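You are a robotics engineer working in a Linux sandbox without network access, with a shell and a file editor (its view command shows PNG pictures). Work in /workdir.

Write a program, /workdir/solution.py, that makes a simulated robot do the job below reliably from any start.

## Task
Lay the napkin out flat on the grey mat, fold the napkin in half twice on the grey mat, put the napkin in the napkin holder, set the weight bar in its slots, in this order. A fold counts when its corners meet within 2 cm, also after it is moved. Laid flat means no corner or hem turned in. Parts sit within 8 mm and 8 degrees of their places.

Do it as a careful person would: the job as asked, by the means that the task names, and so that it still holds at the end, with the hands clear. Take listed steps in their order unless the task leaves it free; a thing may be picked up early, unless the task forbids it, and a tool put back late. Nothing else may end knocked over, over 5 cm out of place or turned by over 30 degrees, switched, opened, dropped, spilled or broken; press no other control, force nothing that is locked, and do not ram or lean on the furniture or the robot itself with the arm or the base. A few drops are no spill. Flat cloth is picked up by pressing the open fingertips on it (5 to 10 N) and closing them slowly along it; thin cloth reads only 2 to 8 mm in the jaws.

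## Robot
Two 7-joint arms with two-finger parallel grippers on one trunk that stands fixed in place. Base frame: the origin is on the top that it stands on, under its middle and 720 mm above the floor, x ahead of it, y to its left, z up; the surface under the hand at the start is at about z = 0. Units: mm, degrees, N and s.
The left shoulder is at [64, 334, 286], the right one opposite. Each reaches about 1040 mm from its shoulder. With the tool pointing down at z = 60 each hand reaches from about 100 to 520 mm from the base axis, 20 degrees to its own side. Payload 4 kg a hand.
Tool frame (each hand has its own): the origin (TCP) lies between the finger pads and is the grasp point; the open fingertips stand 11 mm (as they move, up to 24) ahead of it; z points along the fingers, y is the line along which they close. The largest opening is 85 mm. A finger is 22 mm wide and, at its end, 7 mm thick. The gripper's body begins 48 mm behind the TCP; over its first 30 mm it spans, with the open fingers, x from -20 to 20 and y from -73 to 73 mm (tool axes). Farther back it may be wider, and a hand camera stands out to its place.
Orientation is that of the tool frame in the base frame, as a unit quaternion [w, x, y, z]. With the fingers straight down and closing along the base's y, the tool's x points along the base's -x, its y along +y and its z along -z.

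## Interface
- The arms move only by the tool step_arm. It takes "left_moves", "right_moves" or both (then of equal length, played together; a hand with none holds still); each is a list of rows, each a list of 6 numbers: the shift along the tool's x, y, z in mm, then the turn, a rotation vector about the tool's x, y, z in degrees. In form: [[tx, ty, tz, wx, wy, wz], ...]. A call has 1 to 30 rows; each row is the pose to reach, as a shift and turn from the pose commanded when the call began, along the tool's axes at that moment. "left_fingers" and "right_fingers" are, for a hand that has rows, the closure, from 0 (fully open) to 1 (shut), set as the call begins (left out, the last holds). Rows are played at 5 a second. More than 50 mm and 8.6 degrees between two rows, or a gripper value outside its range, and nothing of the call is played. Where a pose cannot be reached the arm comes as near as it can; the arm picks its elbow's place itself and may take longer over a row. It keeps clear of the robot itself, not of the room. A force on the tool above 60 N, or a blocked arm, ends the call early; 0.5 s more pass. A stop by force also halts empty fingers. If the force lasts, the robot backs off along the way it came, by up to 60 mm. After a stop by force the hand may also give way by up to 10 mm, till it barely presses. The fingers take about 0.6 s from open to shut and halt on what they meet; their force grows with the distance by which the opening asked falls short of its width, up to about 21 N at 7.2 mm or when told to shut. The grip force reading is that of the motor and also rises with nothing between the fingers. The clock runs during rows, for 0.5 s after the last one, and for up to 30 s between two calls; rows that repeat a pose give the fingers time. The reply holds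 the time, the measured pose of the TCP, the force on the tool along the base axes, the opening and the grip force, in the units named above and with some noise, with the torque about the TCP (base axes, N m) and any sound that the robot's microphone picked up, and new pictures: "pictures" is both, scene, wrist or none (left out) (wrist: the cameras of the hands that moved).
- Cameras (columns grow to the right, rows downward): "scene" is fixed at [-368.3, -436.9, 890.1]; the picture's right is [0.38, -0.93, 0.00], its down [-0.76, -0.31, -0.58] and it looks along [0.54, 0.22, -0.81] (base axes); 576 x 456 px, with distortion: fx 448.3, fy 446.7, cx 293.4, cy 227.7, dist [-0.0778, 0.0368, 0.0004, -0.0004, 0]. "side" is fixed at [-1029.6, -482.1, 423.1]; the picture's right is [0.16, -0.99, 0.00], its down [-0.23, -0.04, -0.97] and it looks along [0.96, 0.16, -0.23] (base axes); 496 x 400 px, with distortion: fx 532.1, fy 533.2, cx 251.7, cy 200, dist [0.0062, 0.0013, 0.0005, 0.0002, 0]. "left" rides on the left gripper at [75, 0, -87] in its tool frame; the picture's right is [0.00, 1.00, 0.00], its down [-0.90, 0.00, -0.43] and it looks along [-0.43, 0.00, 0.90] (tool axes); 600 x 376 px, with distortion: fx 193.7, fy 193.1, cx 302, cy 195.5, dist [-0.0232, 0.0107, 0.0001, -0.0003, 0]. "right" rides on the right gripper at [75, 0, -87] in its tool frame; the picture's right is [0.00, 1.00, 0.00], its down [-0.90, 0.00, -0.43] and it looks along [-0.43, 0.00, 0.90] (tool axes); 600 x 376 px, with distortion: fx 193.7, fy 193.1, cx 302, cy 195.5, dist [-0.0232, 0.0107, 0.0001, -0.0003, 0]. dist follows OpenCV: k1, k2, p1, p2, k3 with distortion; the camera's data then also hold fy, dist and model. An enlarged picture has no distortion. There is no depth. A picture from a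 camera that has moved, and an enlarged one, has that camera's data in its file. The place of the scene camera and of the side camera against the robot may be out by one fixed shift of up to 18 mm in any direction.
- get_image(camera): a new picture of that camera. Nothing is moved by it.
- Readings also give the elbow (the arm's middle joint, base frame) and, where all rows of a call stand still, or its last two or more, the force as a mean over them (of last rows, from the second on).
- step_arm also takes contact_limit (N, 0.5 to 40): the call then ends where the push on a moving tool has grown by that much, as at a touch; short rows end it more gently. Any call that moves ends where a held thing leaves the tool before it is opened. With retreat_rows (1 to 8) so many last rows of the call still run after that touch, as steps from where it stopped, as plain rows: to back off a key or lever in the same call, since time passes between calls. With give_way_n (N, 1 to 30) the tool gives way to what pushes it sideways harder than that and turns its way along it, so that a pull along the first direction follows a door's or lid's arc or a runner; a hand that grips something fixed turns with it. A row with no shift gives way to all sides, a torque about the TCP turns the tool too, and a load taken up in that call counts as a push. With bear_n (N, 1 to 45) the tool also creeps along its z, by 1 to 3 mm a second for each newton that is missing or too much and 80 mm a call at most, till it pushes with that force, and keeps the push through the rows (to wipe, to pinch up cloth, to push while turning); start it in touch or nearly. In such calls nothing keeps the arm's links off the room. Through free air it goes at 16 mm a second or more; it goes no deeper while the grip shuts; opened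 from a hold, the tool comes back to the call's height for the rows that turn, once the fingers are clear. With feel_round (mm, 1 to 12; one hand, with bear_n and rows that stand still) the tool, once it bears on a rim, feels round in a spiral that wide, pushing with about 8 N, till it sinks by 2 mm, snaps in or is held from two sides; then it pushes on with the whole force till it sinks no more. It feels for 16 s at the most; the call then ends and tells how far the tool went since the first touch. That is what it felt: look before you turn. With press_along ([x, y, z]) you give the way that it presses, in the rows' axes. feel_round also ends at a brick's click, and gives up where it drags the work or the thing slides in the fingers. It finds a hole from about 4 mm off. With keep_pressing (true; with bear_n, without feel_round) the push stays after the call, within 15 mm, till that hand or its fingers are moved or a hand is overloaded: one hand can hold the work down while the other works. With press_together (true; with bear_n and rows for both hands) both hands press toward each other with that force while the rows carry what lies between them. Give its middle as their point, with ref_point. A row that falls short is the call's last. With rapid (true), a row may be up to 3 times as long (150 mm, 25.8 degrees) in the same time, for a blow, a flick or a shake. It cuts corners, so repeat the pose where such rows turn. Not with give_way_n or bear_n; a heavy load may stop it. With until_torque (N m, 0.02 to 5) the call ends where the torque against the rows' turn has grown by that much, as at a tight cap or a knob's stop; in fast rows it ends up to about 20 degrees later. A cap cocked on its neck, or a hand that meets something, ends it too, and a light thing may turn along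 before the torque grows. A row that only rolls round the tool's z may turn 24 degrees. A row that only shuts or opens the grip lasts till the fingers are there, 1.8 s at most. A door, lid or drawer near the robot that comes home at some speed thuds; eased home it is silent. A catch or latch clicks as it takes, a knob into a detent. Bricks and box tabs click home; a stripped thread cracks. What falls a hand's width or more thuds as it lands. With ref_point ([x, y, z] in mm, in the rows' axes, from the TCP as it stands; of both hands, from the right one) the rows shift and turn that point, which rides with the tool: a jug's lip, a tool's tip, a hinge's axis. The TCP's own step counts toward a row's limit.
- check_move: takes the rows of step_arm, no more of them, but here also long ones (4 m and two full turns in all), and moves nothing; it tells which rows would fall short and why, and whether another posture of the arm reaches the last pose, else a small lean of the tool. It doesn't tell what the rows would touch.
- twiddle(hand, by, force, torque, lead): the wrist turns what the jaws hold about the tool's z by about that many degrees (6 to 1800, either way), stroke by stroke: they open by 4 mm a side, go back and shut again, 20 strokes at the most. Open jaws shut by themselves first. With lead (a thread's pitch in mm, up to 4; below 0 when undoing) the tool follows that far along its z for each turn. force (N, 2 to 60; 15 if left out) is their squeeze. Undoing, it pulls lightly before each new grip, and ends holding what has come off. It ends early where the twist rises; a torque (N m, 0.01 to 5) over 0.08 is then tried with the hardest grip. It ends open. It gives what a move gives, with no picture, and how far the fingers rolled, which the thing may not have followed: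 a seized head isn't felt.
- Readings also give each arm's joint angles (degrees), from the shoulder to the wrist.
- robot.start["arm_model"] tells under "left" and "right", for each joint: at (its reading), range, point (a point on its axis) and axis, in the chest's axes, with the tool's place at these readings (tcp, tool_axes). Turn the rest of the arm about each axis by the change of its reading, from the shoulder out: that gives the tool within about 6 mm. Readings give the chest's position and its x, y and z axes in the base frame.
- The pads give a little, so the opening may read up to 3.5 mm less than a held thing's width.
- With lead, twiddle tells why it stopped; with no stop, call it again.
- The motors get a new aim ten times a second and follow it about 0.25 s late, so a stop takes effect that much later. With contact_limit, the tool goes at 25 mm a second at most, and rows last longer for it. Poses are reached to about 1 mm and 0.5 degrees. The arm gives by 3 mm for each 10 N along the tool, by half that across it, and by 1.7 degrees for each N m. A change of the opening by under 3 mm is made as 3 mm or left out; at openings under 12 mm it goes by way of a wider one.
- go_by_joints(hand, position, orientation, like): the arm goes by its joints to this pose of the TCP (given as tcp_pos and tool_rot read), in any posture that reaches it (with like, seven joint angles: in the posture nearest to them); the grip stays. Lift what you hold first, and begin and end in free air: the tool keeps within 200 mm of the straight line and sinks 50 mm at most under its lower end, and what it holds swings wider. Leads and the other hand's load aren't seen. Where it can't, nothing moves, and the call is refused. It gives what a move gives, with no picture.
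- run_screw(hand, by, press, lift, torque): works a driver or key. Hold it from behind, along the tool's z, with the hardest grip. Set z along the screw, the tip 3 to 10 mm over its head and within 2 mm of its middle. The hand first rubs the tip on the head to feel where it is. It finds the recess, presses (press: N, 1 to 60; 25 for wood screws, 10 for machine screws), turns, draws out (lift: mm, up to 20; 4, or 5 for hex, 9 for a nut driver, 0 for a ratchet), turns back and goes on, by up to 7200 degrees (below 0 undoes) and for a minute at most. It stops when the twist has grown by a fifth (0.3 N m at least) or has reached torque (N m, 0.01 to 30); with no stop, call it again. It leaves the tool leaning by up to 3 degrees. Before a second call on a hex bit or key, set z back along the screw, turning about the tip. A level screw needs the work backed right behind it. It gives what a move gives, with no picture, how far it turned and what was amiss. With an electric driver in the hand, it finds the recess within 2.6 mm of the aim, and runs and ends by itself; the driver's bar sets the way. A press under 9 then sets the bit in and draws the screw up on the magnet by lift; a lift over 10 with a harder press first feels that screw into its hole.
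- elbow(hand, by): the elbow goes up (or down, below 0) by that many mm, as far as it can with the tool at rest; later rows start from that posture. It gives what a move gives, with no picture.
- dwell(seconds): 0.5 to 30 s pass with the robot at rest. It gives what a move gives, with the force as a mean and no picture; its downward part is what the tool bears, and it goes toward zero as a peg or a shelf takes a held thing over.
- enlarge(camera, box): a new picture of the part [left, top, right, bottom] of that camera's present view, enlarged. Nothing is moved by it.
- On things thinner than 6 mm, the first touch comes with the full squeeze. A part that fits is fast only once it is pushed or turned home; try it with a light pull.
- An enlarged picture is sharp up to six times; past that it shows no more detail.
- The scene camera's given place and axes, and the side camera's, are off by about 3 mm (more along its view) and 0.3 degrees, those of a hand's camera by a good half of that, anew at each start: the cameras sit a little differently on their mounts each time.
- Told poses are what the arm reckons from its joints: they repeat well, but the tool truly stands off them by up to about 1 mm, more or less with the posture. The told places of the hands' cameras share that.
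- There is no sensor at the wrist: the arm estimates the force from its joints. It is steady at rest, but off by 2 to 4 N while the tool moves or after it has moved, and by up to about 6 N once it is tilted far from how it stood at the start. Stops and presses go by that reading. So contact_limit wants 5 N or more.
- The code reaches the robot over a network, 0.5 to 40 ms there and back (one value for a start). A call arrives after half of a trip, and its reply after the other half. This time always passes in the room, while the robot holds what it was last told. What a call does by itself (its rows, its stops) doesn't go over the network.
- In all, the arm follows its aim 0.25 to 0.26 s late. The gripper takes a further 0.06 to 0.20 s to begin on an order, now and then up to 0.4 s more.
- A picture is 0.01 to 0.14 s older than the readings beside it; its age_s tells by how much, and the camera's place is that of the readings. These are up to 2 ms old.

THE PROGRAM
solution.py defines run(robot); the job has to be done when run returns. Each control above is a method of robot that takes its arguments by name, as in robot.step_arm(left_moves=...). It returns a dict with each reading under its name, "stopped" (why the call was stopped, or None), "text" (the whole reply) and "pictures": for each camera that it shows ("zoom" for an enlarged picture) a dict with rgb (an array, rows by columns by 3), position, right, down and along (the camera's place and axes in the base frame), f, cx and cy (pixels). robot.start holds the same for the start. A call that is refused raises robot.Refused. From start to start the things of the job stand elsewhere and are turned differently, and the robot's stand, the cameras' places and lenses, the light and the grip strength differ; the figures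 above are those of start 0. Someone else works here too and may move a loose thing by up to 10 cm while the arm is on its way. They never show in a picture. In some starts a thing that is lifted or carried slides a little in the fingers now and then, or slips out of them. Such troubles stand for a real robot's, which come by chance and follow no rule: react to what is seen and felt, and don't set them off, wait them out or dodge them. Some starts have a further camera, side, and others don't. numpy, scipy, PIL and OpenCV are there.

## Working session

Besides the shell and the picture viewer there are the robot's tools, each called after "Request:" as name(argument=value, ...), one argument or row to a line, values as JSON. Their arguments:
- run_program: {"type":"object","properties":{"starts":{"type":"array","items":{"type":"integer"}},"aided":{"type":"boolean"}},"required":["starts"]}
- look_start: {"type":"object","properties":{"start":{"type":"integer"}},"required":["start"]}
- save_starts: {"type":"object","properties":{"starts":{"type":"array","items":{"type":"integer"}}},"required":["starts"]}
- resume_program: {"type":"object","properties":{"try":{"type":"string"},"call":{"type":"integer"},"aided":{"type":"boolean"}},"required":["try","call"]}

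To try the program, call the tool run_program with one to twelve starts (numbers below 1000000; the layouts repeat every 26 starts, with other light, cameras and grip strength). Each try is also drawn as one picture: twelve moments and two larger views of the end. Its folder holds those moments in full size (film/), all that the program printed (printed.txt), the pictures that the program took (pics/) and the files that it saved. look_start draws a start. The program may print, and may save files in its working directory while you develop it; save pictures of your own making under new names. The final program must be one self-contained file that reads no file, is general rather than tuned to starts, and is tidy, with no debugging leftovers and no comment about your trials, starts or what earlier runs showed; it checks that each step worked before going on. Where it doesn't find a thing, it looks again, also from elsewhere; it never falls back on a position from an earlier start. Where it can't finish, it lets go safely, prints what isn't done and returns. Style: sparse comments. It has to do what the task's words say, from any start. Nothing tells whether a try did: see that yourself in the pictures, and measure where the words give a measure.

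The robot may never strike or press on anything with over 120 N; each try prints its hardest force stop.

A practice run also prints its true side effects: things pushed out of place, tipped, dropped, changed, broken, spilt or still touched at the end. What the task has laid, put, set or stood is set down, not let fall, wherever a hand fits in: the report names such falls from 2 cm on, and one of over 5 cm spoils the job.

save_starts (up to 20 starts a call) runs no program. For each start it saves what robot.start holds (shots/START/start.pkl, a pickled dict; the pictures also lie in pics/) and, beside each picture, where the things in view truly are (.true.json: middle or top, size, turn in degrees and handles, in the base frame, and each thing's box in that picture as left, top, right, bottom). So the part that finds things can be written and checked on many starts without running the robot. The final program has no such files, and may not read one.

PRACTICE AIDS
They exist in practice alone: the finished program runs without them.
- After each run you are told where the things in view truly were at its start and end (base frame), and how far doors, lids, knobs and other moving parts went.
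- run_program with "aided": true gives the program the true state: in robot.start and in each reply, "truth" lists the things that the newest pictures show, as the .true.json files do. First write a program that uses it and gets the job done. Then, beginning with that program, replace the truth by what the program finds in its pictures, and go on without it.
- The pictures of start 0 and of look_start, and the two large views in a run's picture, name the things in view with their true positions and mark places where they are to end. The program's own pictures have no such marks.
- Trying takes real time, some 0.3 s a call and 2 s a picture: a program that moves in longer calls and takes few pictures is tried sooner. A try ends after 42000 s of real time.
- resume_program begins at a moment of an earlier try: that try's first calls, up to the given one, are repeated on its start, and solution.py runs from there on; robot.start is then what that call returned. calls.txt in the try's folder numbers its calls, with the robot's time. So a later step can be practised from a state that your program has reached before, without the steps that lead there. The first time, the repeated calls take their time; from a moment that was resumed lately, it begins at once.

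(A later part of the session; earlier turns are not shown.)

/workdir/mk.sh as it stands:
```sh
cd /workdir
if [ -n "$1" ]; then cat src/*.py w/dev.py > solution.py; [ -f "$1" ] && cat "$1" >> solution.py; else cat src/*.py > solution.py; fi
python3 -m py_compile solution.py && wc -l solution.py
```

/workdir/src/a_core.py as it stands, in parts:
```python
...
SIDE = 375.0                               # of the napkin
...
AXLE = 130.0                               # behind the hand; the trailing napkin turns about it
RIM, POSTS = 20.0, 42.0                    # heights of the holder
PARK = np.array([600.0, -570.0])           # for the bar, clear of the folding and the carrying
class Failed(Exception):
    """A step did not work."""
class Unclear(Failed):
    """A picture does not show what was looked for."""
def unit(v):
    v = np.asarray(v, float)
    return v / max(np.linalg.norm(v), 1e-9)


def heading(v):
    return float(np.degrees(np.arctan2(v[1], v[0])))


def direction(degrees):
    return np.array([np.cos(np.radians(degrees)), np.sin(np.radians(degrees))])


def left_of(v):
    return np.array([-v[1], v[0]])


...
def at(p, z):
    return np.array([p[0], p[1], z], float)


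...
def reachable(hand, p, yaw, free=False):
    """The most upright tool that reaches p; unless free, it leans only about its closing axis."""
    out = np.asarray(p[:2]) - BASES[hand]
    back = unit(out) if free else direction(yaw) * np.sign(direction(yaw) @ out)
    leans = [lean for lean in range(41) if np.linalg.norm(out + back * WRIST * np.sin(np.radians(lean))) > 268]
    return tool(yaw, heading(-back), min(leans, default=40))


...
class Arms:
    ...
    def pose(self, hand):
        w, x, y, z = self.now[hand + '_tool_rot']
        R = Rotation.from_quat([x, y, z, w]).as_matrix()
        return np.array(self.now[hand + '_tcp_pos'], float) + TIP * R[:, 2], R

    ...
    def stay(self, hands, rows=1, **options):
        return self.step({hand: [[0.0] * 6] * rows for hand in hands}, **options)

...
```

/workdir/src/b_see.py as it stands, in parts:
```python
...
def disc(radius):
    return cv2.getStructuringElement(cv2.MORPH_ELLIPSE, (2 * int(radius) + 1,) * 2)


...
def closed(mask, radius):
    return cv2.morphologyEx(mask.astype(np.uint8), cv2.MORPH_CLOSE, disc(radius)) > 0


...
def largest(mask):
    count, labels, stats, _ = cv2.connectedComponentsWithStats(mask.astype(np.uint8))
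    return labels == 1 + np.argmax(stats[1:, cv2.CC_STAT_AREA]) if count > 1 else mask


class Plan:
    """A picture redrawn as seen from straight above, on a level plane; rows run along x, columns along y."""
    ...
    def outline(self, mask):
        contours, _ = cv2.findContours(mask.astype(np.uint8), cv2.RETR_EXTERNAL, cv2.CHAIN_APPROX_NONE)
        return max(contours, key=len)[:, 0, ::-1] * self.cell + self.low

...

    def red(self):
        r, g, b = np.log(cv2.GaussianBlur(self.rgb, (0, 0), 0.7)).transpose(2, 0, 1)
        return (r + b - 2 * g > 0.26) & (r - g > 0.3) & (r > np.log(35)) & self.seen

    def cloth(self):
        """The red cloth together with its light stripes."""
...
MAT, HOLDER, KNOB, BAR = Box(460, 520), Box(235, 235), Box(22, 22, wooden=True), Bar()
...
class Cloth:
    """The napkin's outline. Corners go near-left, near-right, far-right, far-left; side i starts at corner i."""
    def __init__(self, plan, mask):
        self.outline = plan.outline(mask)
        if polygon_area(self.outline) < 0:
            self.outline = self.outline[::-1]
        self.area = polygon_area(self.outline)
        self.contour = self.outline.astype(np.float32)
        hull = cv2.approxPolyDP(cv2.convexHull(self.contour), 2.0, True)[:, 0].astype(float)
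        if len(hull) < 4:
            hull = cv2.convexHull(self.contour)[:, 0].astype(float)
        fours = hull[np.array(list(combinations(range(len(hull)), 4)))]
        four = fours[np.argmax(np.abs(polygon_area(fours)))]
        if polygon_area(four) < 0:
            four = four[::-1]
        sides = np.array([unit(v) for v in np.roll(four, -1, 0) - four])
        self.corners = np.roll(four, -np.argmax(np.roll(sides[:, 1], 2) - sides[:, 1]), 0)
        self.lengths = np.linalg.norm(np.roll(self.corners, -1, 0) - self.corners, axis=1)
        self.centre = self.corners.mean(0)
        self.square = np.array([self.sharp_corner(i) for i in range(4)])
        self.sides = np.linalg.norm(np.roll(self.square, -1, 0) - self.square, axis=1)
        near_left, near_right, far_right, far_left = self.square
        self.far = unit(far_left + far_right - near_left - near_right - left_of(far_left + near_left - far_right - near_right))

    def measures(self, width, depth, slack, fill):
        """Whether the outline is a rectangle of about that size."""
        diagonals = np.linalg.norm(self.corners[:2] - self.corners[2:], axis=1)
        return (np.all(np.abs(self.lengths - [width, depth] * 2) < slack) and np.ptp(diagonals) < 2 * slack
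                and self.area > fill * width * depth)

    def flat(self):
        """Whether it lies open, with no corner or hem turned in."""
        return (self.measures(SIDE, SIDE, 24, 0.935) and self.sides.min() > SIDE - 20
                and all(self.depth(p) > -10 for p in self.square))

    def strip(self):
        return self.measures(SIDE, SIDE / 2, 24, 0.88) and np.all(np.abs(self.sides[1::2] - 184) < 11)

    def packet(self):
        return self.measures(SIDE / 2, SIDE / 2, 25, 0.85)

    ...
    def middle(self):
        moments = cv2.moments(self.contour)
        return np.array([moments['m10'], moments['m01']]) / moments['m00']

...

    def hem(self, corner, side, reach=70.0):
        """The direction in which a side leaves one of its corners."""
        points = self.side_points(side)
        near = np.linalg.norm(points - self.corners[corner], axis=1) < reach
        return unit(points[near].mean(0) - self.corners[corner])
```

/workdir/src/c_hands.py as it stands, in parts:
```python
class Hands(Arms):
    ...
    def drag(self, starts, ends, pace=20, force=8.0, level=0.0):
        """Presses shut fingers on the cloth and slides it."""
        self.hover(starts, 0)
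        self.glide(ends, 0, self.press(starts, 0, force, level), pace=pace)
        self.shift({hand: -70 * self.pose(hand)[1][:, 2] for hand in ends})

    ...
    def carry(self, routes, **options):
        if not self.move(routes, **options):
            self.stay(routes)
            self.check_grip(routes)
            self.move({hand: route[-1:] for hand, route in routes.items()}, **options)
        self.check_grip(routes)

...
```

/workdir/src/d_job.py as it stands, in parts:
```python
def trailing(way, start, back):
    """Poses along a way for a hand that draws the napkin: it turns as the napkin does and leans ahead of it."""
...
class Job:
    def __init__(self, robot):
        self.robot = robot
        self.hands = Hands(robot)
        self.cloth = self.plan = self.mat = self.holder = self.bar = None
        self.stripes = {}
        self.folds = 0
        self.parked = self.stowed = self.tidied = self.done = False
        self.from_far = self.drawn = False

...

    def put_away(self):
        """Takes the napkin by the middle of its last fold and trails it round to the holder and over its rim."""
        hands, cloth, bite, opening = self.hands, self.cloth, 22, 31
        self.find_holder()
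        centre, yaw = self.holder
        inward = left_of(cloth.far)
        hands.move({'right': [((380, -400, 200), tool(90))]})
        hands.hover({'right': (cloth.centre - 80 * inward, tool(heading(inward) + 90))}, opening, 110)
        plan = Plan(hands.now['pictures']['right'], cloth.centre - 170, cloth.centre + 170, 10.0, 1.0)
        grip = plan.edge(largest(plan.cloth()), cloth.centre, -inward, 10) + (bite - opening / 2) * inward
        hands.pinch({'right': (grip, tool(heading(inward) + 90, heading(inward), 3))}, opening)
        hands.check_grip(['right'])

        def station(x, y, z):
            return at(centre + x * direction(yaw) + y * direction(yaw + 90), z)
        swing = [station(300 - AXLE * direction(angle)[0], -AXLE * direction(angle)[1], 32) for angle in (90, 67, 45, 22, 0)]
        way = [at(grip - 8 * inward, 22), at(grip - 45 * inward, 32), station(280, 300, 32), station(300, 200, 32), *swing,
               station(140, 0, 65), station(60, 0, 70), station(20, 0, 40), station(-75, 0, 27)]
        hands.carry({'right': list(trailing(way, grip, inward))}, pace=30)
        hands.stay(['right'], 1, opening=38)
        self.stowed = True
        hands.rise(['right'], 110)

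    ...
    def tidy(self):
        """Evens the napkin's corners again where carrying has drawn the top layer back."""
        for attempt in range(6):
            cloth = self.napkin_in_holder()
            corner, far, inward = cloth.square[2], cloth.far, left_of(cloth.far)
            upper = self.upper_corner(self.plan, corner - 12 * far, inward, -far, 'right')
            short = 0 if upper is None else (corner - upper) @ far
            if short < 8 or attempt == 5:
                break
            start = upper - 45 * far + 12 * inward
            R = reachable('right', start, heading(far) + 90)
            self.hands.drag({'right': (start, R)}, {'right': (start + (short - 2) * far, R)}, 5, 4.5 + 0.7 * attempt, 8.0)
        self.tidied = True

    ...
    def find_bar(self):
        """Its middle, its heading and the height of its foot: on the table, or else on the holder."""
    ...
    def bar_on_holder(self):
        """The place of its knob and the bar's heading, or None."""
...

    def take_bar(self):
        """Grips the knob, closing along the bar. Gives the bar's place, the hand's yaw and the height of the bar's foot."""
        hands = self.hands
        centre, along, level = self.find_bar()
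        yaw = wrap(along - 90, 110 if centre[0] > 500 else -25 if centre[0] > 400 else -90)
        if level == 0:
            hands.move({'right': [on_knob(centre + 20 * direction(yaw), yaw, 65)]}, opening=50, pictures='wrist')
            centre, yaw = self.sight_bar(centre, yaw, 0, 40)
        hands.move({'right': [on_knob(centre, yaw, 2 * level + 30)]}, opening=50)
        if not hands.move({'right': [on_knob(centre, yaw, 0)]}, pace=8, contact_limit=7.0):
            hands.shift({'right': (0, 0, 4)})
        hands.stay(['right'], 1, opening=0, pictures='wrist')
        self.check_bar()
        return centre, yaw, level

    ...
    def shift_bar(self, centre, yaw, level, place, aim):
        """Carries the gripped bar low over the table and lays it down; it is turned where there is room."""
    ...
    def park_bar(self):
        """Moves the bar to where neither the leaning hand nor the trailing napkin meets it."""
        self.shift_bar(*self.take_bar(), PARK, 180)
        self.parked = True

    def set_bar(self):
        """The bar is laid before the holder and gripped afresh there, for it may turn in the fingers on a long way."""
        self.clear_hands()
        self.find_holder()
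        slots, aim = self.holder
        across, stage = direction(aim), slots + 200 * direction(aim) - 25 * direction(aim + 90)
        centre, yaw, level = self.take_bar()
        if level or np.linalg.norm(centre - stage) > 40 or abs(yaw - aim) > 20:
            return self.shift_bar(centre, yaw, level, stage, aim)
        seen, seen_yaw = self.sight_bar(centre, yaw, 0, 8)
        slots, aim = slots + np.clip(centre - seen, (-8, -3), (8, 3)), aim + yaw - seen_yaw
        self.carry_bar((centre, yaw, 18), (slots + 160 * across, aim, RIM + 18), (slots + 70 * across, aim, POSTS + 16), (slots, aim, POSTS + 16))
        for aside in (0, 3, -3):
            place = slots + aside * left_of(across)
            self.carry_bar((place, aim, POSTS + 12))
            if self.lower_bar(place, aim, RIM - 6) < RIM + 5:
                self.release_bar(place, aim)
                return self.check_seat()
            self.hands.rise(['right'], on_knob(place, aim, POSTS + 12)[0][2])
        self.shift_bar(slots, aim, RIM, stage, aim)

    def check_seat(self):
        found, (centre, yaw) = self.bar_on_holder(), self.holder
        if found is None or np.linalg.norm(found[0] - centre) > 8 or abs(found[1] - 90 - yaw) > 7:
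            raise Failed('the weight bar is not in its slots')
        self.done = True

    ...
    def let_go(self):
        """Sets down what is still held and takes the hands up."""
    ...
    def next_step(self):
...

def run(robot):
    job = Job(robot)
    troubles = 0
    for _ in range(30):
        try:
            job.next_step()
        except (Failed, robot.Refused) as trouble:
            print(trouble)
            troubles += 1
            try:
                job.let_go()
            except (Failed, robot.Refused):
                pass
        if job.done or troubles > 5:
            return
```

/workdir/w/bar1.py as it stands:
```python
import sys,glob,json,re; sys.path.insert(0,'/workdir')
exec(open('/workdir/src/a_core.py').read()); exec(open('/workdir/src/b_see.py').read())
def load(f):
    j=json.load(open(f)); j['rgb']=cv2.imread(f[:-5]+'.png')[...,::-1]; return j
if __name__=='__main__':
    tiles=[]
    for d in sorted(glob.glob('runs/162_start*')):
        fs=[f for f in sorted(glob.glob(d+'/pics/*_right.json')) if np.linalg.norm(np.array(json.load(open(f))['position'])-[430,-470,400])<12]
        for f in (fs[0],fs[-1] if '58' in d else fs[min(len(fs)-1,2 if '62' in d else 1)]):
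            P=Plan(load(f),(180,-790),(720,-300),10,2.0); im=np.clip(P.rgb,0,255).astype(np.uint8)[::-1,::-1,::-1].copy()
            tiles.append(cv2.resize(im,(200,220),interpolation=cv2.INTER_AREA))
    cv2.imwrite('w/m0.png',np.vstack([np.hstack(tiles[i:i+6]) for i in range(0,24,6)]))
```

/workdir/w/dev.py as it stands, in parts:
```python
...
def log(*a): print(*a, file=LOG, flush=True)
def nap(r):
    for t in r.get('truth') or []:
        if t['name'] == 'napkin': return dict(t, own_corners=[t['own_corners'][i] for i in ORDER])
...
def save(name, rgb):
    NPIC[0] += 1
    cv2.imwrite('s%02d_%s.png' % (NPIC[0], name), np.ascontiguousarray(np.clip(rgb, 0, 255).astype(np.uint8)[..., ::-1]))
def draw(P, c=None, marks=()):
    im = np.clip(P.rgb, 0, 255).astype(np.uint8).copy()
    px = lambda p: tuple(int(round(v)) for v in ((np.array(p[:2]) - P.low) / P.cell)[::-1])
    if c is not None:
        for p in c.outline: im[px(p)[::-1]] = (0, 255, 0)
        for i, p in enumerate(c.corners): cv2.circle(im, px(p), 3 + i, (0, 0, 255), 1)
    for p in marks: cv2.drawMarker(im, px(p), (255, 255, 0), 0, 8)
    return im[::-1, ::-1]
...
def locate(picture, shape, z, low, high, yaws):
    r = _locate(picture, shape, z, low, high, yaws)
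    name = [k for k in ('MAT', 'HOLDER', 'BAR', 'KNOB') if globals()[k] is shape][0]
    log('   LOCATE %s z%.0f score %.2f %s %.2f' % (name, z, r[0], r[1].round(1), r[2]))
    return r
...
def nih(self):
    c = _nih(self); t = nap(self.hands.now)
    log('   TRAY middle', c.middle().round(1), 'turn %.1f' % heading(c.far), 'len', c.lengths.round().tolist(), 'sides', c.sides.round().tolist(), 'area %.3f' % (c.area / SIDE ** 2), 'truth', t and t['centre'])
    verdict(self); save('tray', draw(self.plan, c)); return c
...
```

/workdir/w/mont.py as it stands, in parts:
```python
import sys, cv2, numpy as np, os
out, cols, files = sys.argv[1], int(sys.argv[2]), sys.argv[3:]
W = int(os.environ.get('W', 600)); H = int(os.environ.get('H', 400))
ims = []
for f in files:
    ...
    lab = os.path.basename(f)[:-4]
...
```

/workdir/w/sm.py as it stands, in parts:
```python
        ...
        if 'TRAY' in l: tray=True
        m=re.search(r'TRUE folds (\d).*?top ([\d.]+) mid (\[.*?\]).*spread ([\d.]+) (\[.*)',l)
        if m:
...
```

```bash
cd /workdir && for d in runs/167_start*; do echo -n "${d#runs/} "; grep "  P .*put_away\|  P next_step\|  P run" $d/log.txt | tail -1 | awk '{printf "w %s ", $NF}'; grep "^put_away" $d/log.txt | tail -3 | grep -o "w[0-9.]* " | awk 'NR%2==0{printf "%s",$0}';  grep -m1 TRAY $d/log.txt | cut -c8-140; grep "TRUE folds 2" $d/log.txt | grep -o "spread [0-9.]*" | awk '{printf "%s ",$2} END{print ""}'; done; grep -n "pinch\|put_away" runs/167_start64/log.txt | tail -8 | cut -c1-200
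```

```text
167_start64 w 2.0 w2.0 w2.0 w38.0  middle [  99.5 -591.4] turn -7.8 len [192.0, 184.0, 185.0, 192.0] sides [197.0, 194.0, 187.0, 200.0] area 0.260 truth [101.0, -593.0
11.2 19.7 9.0 
167_start65 w 6.0 w2.9 w2.9 w37.6  middle [  93. -569.] turn 1.8 len [195.0, 175.0, 191.0, 188.0] sides [196.0, 185.0, 193.0, 196.0] area 0.258 truth [94.0, -572.0, 8.
10.8 18.9 13.2 
167_start66 w 2.4 w2.4 w1.9 w38.1  middle [ 110.4 -589.6] turn -9.0 len [195.0, 182.0, 182.0, 185.0] sides [201.0, 187.0, 188.0, 191.0] area 0.255 truth [107.0, -589.0
14.4 22.3 14.7 14.0 
167_start67 w 2.1 w2.1 w2.1 w38.0  middle [  98.8 -599.8] turn -5.8 len [197.0, 191.0, 182.0, 193.0] sides [208.0, 195.0, 187.0, 199.0] area 0.271 truth [101.0, -595.0
16.0 24.5 15.5 10.8 
167_start68 w 2.1 w2.1 w2.1 w38.0  middle [ 103.5 -586.4] turn -4.6 len [191.0, 182.0, 183.0, 191.0] sides [196.0, 187.0, 187.0, 196.0] area 0.260 truth [104.0, -587.0
18.5 17.0 11.6 
167_start69 w 4.8 w2.0 w2.0 w37.9  middle [ 101.4 -564.6] turn 12.1 len [196.0, 169.0, 180.0, 184.0] sides [197.0, 168.0, 187.0, 190.0] area 0.256 truth [105.0, -566.0
14.5 33.6 17.6 16.3 17.1 16.4 
167_start70 w 2.9 w1.9 w1.9 w38.1  middle [  99.9 -589.5] turn -9.4 len [183.0, 183.0, 175.0, 181.0] sides [189.0, 193.0, 184.0, 194.0] area 0.247 truth [100.0, -590.0
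10.4 29.3 20.7 
167_start71 w 2.0 w2.0 w2.0 w37.9  middle [ 101.8 -592.8] turn -8.5 len [199.0, 186.0, 183.0, 190.0] sides [206.0, 192.0, 186.0, 198.0] area 0.266 truth [103.0, -593.0
17.3 26.5 17.7 13.9 13.5 13.5 13.5 
167_start72 w 1.7 w1.7 w1.7 w37.7  middle [ 113.2 -551.8] turn 11.7 len [148.0, 164.0, 183.0, 185.0] sides [151.0, 164.0, 185.0, 190.0] area 0.234 truth [110.0, -552.0
233.0 213.6 209.8 
167_start73 w 2.6 w2.6 w2.6 w37.6  middle [  96.8 -574.1] turn 5.2 len [191.0, 176.0, 183.0, 188.0] sides [194.0, 182.0, 185.0, 196.0] area 0.252 truth [98.0, -575.0, 
8.4 22.1 14.0 
167_start74 w 3.2 w2.9 w2.9 w37.6  middle [  95.4 -581.1] turn 1.2 len [196.0, 171.0, 189.0, 190.0] sides [200.0, 184.0, 190.0, 194.0] area 0.264 truth [98.0, -581.0, 
9.4 18.1 13.9 
167_start75 w 7.1 w1.7 w1.7 w37.6  middle [ 109.  -582.9] turn 1.6 len [201.0, 186.0, 180.0, 192.0] sides [205.0, 186.0, 180.0, 198.0] area 0.277 truth [109.0, -581.0,
17.2 22.4 15.1 15.3 
88:pinch:1          t143.2 r230 l[410,85,1] F[-2,1,9] w2.0 r[400,-272,1] F[-2,-1,9] w1.6 | [[70,101,1],[60,-277,1],[400,-278,1],[410,91,1]] 0.95 16.0
119:pinch_fold:2     t176.2 r318 l[234,-259,35] F[1,0,0] w31.2 r[304,-356,59] F[-1,-1,2] w64.4 | [[411,79,1],[406,-298,3],[414,-292,1],[412,83,1]] 0.51 16.0
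122:pinch:1          t179.3 r330 l[235,-260,1] F[0,1,7] w2.0 r[304,-356,59] F[-1,-1,2] w64.4 | [[411,74,1],[397,-303,1],[402,-299,1],[412,78,1]] 0.51 17.0
160:put_away:12      t236.4 r585 l[380,-10,396] F[1,0,-1] w85.2 r[380,-401,201] F[-2,-2,0] w0.0 | [[407,74,1],[406,70,8],[407,81,6],[408,77,2]] 0.27 32.0
166:pinch:1          t244.0 r614 l[380,-10,396] F[1,0,-1] w85.2 r[317,-100,2] F[-1,-1,10] w2.0 | [[411,64,1],[411,54,7],[413,68,5],[413,66,2]] 0.25 45.0
168:put_away:30      t251.3 r676 l[380,-10,396] F[1,0,-1] w85.2 r[317,-682,28] F[0,1,1] w2.0 | [[491,-618,1],[481,-630,8],[493,-619,7],[493,-620,2]] 0.24 68.0
169:put_away:18      t255.6 r711 l[380,-10,396] F[0,0,-1] w85.2 r[23,-581,27] F[-1,-2,0] w2.0 | [[184,-691,5],[164,-690,10],[180,-694,10],[180,-694,5]] 0.24 73.0
170:put_away:1       t257.5 r717 l[380,-10,396] F[0,0,-1] w85.2 r[22,-581,27] F[-1,-2,0] w38.0 | [[184,-691,5],[165,-690,10],[180,-694,10],[181,-694,5]] 0.26 34.0
```

```bash
cd /workdir && cp -r src w/src_167 && cat > w/pk1.py <<'E'
exec(open('/workdir/w/bar1.py').read().split("if __name__")[0])
def crooked(self, mask, along):
    slope = np.stack(np.gradient(cv2.GaussianBlur(np.log(self.rgb[..., 1]), (0, 0), 1.5 / self.cell)), -1)
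    depth = cv2.distanceTransform(mask.astype(np.uint8), cv2.DIST_L2, 5) * self.cell
    off, on = (cv2.blur((slope @ v) ** 2 * (depth > 16), (int(60 / self.cell),) * 2) for v in (along, left_of(along)))
    return (off / (on + 1e-9))[depth > 36].max(initial=0)
for d in sorted(glob.glob('runs/16[27]_start*')):
    out=[]
    for f in sorted(glob.glob(d+'/pics/*.json')):
        j=json.load(open(f)); pos=np.array(j['position'])
        if np.linalg.norm(pos-[380,-60,520])<15 and 'zoom' in f:
            P=Plan(load(f),(-40,-440),(720,240),2.0); m=largest(P.cloth()); c=Cloth(P,m)
            k='P' if c.packet() else 'S' if c.strip() else 'F' if c.flat() else None
            if k: out.append('%s%.2f'%(k,crooked(P,m,c.far)))
        elif np.linalg.norm(pos[[0,2]]-[215,300])<15 and 'right' in f:
            cen=pos[:2]-[115,-20]
            P=Plan(load(f),cen-170,cen+170,12.0,1.0); m=largest(P.cloth() & closed(P.red(),12)); c=Cloth(P,m)
            out.append('T%.2f'%crooked(P,m,left_of(c.far)))
    print(d[5:],*out)
E
python3 w/pk1.py
```

```text
162_start52 F0.02 F0.03 F0.03 S0.04 P0.14 T0.15 T0.18 T0.20
162_start53 F0.02 F0.04 F0.04 S0.03 P0.10 T0.16 T0.17
162_start54 F0.02 F0.03 F0.03 P0.25 T0.07 T0.07
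162_start55 F0.02 F0.04 F0.04 S0.05 P0.15 T0.15 T0.16
162_start56 F0.02 F0.04 F0.04 S0.04 P0.07 T0.15 T0.16 T0.14 T0.13
162_start57 F0.02 F0.04 F0.04 S0.04 P0.10 T0.16 T0.13
162_start58 F0.02 F0.03 F0.03 S0.04 P0.15 T0.17 T0.25
162_start59 F0.02 F0.03 F0.03 S0.03 P0.16 T0.14 T0.22 T0.18
162_start60 F0.02 F0.04 F0.04 S0.03 P0.14 T0.16 T0.17
162_start61 F0.02 F0.03 F0.04 S0.04 P0.13 T0.14 T0.15 T0.15
162_start62 F0.02 F0.04 F0.04 S0.04 P0.13 T0.15 T0.15 T0.14
162_start63 F0.02 F0.04 F0.03 S0.03 P0.16 T0.19 T0.17
167_start64 F0.02 F0.03 F0.03 S0.03 P0.08 T0.12 T0.09
167_start65 F0.02 F0.03 F0.04 S0.04 P0.13 T0.15 T0.19
167_start66 F0.02 F0.04 F0.04 S0.04 P0.14 T0.15 T0.18 T0.19
167_start67 F0.02 F0.03 F0.03 S0.04 P0.14 T0.17 T0.20 T0.23
167_start68 F0.02 F0.04 F0.04 S0.04 P0.15 T0.16 T0.15
167_start69 F0.01 F0.03 S0.03 P0.06 T0.08 T0.16 T0.17 T0.18 T0.18
167_start70 F0.02 F0.03 F0.03 S0.04 P0.09 T0.26 T0.21
167_start71 F0.02 F0.04 F0.04 S0.03 P0.13 T0.16 T0.18 T0.22 T0.22 T0.22 T0.21
167_start72 F0.02 F0.05 S0.04 P13.03 T9.71 T10.17
167_start73 F0.02 F0.03 F0.04 S0.03 P0.07 T0.16 T0.17
167_start74 F0.02 F0.03 F0.03 S0.04 P0.13 T0.15 T0.17
167_start75 F0.02 F0.04 F0.04 S0.03 P0.09 T0.17 T0.18 T0.19
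```

```bash
cd /workdir && for d in runs/167_start{64,65,66,67,69,70,71,75}; do echo ${d#runs/}; grep "U f3\|TRUE folds 2" $d/log.txt | tail -n +2 | sed 's/.*spread/ spread/; s/stripe.*//; s/  U f3 r est-guess/ U/' | paste - - | cut -c1-150; done; D=1 W=215 H=215 python3 w/mont.py w/m0.png 6 $(for d in runs/167_start*; do ls $d/s*_tray.png | tail -1; done)
```

```text
167_start64
 spread 19.7 [[184,-691,5],[165,-690,10],[180,-694,10],[181,-694,5]]	 U [-2, 2] err [0, -3] 
 spread 9.0 [[184,-691,5],[176,-690,9],[182,-693,8],[181,-694,5]]	 U [5, 0] err [-3, -3] 
167_start65
 spread 18.9 [[191,-657,5],[175,-656,11],[188,-655,11],[191,-664,5]]	 U [-1, 8] err [1, 0] 
 spread 13.2 [[191,-657,5],[184,-654,10],[188,-655,9],[191,-664,5]]	 U [10, -1] err [3, -10] 
167_start66
 spread 22.3 [[189,-682,5],[170,-693,9],[186,-694,11],[189,-690,5]]	 U [-3, 4] err [2, 1] 
 spread 14.7 [[189,-682,5],[183,-693,7],[197,-694,8],[189,-690,6]]	 U [-2, 5] err [2, 2] 
 spread 14.0 [[190,-682,5],[190,-691,8],[197,-694,7],[189,-690,6]]	 U [5, 3] err [1, 0] 
167_start67
 spread 24.5 [[190,-684,5],[168,-694,9],[186,-693,11],[186,-694,5]]	 U [-6, 1] err [-2, -4] 
 spread 15.5 [[190,-684,5],[178,-693,9],[187,-693,9],[186,-694,5]]	 U [2, 1] err [-3, -5] 
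 spread 10.8 [[190,-684,5],[184,-691,8],[187,-694,7],[186,-694,5]]	 U [7, 0] err [-3, -7] 
167_start69
 spread 33.6 [[214,-637,14],[184,-643,9],[212,-628,20],[214,-636,20]]	 U [-17, 5] err [-1, 2] 
 spread 17.6 [[214,-637,13],[198,-636,13],[212,-628,20],[214,-637,19]]	 U [-2, 9] err [0, -1] 
 spread 16.3 [[215,-637,13],[201,-633,14],[214,-626,21],[214,-636,20]]	 U [1, 11] err [-1, -1] 
 spread 17.1 [[215,-637,13],[204,-632,14],[214,-624,24],[214,-635,21]]	 U [-1, 11] err [-1, -1] 
 spread 16.4 [[215,-637,13],[205,-631,15],[214,-624,23],[214,-635,21]]	 U [3, 12] err [0, -2] 
167_start70
 spread 29.3 [[179,-693,5],[158,-673,9],[178,-692,14],[177,-694,14]]	 U [-7, 19] err [0, -1] 
 spread 20.7 [[179,-693,5],[176,-674,9],[179,-693,14],[178,-694,14]]	 U [11, 19] err [0, -2] 
167_start71
 spread 26.5 [[190,-681,5],[168,-694,12],[182,-694,14],[185,-691,5]]	 U [-3, 1] err [-1, -3] 
 spread 17.7 [[190,-681,5],[179,-694,10],[192,-694,10],[186,-691,5]]	 U [-3, -1] err [-3, -3] 
 spread 13.9 [[190,-681,5],[186,-693,9],[193,-694,9],[186,-691,5]]	 U [4, 3] err [-3, -1] 
 spread 13.5 [[190,-681,5],[186,-692,8],[193,-694,7],[186,-691,5]]	 U [4, 2] err [-1, -1] 
 spread 13.5 [[190,-681,5],[187,-692,8],[193,-694,7],[186,-691,5]]	 U [4, 2] err [-2, -1] 
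 spread 13.5 [[190,-681,5],[187,-692,8],[193,-694,7],[186,-691,5]]	 U [4, 3] err [-3, -2] 
167_start75
 spread 22.4 [[201,-662,5],[187,-672,10],[209,-668,10],[205,-667,6]]	 U [-14, -2] err [-2, -2] 
 spread 15.1 [[201,-662,5],[204,-669,18],[214,-666,10],[209,-665,5]]	 U [2, 0] err [0, -4] 
 spread 15.3 [[201,-662,5],[210,-665,17],[214,-666,11],[209,-664,5]]	 U [7, 2] err [-2, -4] 
```

View /workdir/w/m0.png

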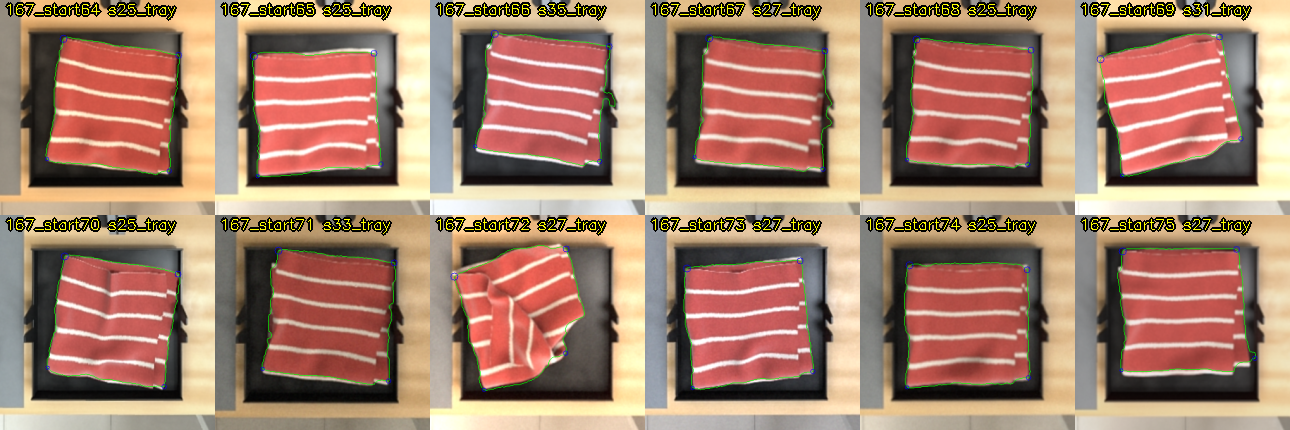

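```bash
cd /workdir && python3 - <<'E'
import re
def sub(f, a, b):
    s=open(f).read(); assert s.count(a)==1, (f,a,s.count(a)); open(f,'w').write(s.replace(a,b))
B='src/b_see.py'; D='src/d_job.py'
sub(B,'''    def red(self):''','''    def even(self, mask):
        """Whether the stripes run the same way all over the cloth."""
        slope = np.stack(np.gradient(cv2.GaussianBlur(np.log(self.rgb[..., 1]), (0, 0), 1.5 / self.cell)), -1)
        depth = cv2.distanceTransform(mask.astype(np.uint8), cv2.DIST_L2, 5) * self.cell
        slope *= (depth > 16)[..., None]
        ways = np.linalg.eigh(np.einsum('ijk,ijl->kl', slope, slope))[1]
        along, across = (cv2.blur((slope @ way) ** 2, (int(60 / self.cell),) * 2) for way in ways.T)
        return (along < 0.7 * across)[depth > 36].all()

    def red(self):''')
sub(B,'''        self.outline = plan.outline(mask)
''','''        if mask.sum() * plan.cell ** 2 < 2000:
            raise Unclear('the napkin was not found')
        self.outline, self.even = plan.outline(mask), plan.even(mask)
''')
sub(B,'''                and self.area > fill * width * depth)''','''                and self.area > fill * width * depth and self.even)''')
sub(B,'''"""Whether the outline is a rectangle of about that size."""''','''"""Whether it is a smooth rectangle of about that size."""''')
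s=open(B).read()
s=re.sub(r"    def middle\(self\):.*?\n\n", "", s, flags=re.S, count=1)
s=s[:s.index("\n    def hem(self")]+"\n\n"
open(B,'w').write(s)
sub('w/dev.py',"c.middle().round(1)","c.centre.round(1)")

sub(D,'''        def station(x, y, z):
            return at(centre + x * direction(yaw) + y * direction(yaw + 90), z)
        swing = [station(300 - AXLE * direction(angle)[0], -AXLE * direction(angle)[1], 32) for angle in (90, 67, 45, 22, 0)]
        way = [at(grip - 8 * inward, 22), at(grip - 45 * inward, 32), station(280, 300, 32), station(300, 200, 32), *swing,
               station(140, 0, 65), station(60, 0, 70), station(20, 0, 40), station(-75, 0, 27)]
        hands.carry({'right': list(trailing(way, grip, inward))}, pace=30)
        hands.stay(['right'], 1, opening=38)
''','''        def stations(course, *places):
            return [at(centre - 76 * direction(yaw) + x * direction(course) + y * direction(course + 90), z) for x, y, z in places]
        way = [at(grip - 8 * inward, 22), at(grip - 45 * inward, 32), *stations(yaw, (355, 300, 32), (375, 200, 32), (375, 20, 32))]
        hands.carry({'right': list(trailing(way, grip, inward))}, pace=30, pictures='wrist')
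        swing = [(375 - AXLE * direction(angle)[0], -AXLE * direction(angle)[1], 32) for angle in (90, 67, 45, 22, 0)]
        rest = stations(yaw - np.clip(self.drift(), -8, 8), *swing, (215, 0, 80), (135, 0, 85), (95, 0, 45), (0, 0, 27))
        poses = list(trailing(way + rest, grip, inward))[len(way):]
        hands.carry({'right': poses[:5]}, pace=30, pictures='wrist')
        self.drift()
        hands.carry({'right': poses[5:]}, pace=30)
        hands.stay(['right'], 1, opening=38)
''')
sub(D,'''    def put_away(self):''','''    def drift(self):
        """The angle by which the trailing napkin lies off the line behind the hand."""
        tip, R = self.hands.pose('right')
        back = -unit(R[:2, 1])
        plan = self.hands.plan('right', tip[:2] + 140 * back, 6.0, 150)
        offsets = plan.xy[largest(plan.cloth())] - tip[:2]
        band = offsets[np.abs(offsets @ back - 140) < 15] @ left_of(back)
        if len(band) < 100 or abs(np.ptp(band) - SIDE / 2) > 35:
            return 0.0
        return heading((140, np.percentile(band, (2, 98)).mean()))

    def put_away(self):''')
sub(D,'''            short = 0 if upper is None else (corner - upper) @ far
            if short < 8 or attempt == 5:
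                break
            start = upper - 45 * far + 12 * inward
            R = reachable('right', start, heading(far) + 90)
            self.hands.drag({'right': (start, R)}, {'right': (start + (short - 2) * far, R)}, 5, 4.5 + 0.7 * attempt, 8.0)
''','''            short, narrow = (0, 0) if upper is None else ((corner - upper) @ far, (upper - corner) @ inward)
            if (short < 8 and narrow < 14) or attempt == 5:
                break
            start = upper - 45 * far + 12 * inward
            end = start + max(short - 2, 0) * far - (narrow - 5) * (narrow >= 14) * inward
            R = reachable('right', start, heading(far) + 90)
            self.hands.drag({'right': (start, R)}, {'right': (end, R)}, 5, 4.5 + 0.7 * attempt, 8.0)
''')
sub(D,'''        found, (centre, yaw) = self.bar_on_holder(), self.holder
        if found is None or np.linalg.norm(found[0] - centre) > 8 or abs(found[1] - 90 - yaw) > 7:
            raise Failed('the weight bar is not in its slots')
''','''        """The knob has to stand over the middle; a bar that does not show well is seated again, twice at most."""
        found, (centre, yaw) = self.bar_on_holder(), self.holder
        shown = locate(self.hands.now['pictures']['right'], BAR, RIM + 10, centre - 4, centre + 4, yaw + np.arange(88, 93))[0] > 0.38
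        self.seatings += 1
        if found is None or np.linalg.norm(found[0] - centre) > 8 or not (shown or self.seatings > 2):
            raise Failed('the weight bar is not in its slots')
''')
sub(D,"        self.folds = 0\n        self.parked","        self.folds = self.seatings = 0\n        self.parked")
sub(D,'''    def take_bar(self):
        """Grips the knob, closing along the bar. Gives the bar's place, the hand's yaw and the height of the bar's foot."""
        hands = self.hands
        centre, along, level = self.find_bar()
''','''    def take_bar(self, centre, along, level):
        """Grips the knob, closing along the bar. Gives the bar's place, the hand's yaw and the height of the bar's foot."""
        hands = self.hands
''')
sub(D,'''        self.shift_bar(*self.take_bar(), PARK, 180)
''','''        centre, along, level = self.find_bar()
        if centre[0] - BAR.size * abs(direction(along)[0]) < PARK[0] - 50:
            self.shift_bar(*self.take_bar(centre, along, level), PARK, 180)
''')
sub(D,"centre, yaw, level = self.take_bar()\n","centre, yaw, level = self.take_bar(*self.find_bar())\n")
s=open(D).read()
s=s[:s.index("def run(robot):")].rstrip('\n')+'''

    def undone(self):
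        steps = (('lay the napkin flat and fold it', self.folds > 0), ('fold it again', self.folds > 1),
                 ('put it in the holder', self.tidied), ('set the weight bar in its slots', self.done))
        return [step for step, done in steps if not done]


def run(robot):
    job = Job(robot)
    for _ in range(70):
        try:
            job.next_step()
        except (Failed, robot.Refused) as trouble:
            print(trouble)
            with suppress(Failed, robot.Refused):
                job.let_go()
        if job.done:
            return
    print('Not done:', '; '.join(job.undone()))
'''
open(D,'w').write(s)
open('w/dev.py','a').write('''
_drift = Job.drift
def drift_(self):
    r = _drift(self); tip, R = self.hands.pose('right'); back = -unit(R[:2, 1]); t = nap(self.hands.now)
    o = np.array(t['centre'][:2]) - tip[:2] if t else back
    log('  X drift %.1f/%.1f' % (r, heading((o @ back, o @ left_of(back)))))
    P = self.hands.plan('right', tip[:2] + 100 * back, 6.0, 150); m = largest(P.cloth()); im = draw(P).copy()
    im[(m & ~(cv2.erode(m.astype(np.uint8), disc(1)) > 0))[::-1, ::-1]] = (0, 255, 0); save('drift', im)
    return r
Job.drift = drift_
''')
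E
cat w/sm.py; sh mk.sh dev
```

```text
import sys,re,glob,json,numpy as np
f=lambda v:str(np.round(v).astype(int).tolist()).replace(' ','')
for d in sorted(glob.glob('runs/%s_start*'%sys.argv[1]),key=lambda s:int(s.split('start')[1])):
    try: L=open(d+'/log.txt').read().split('\n')
    except Exception: print(d,'no log'); continue
    out=[];tray=False
    for l in L:
        if 'TRAY' in l: tray=True
        m=re.search(r'TRUE folds (\d).*?top ([\d.]+) mid (\[.*?\]).*spread ([\d.]+) (\[.*)',l)
        if m:
            c=np.array(json.loads(m[5]),float)
            if m[1]=='1': out.append('F1 R%s L%s'%(f(c[2]-c[1]),f(c[3]-c[0])))
            if m[1]=='2': out.append(('TR' if tray else 'F2')+' %s s%.0f'%(f(c[1:]-c[0]),float(m[4]))+(' @'+f(json.loads(m[3])[:2]) if tray else ''))
            if m[1]=='0': out.append(re.search(r'open ([\d.]+)',l)[1].lstrip('0'))
            tray=False
        m=re.search(r'  S held +c1-tip (\S+) c2-c1 (\S+) c1-c0 \S+ c3-c0 (\S+) w (\S+ \S+)',l)
        if m: out.append('H %s %s w%s'%(m[1],m[2],m[4]))
        if 'LETGO' in l: out.append('!'+l[9:45])
        if '  X ' in l: out.append(l[4:])
    print(d.split('start')[1]+':',' '.join(out))
1369 solution.py
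```

```bash
cd /workdir && sed -i 's/(375, 200, 32), (375, 20, 32))/(375, 200, 32), (375, -70, 32))/' src/d_job.py && sh mk.sh dev
```

```text
1369 solution.py
```

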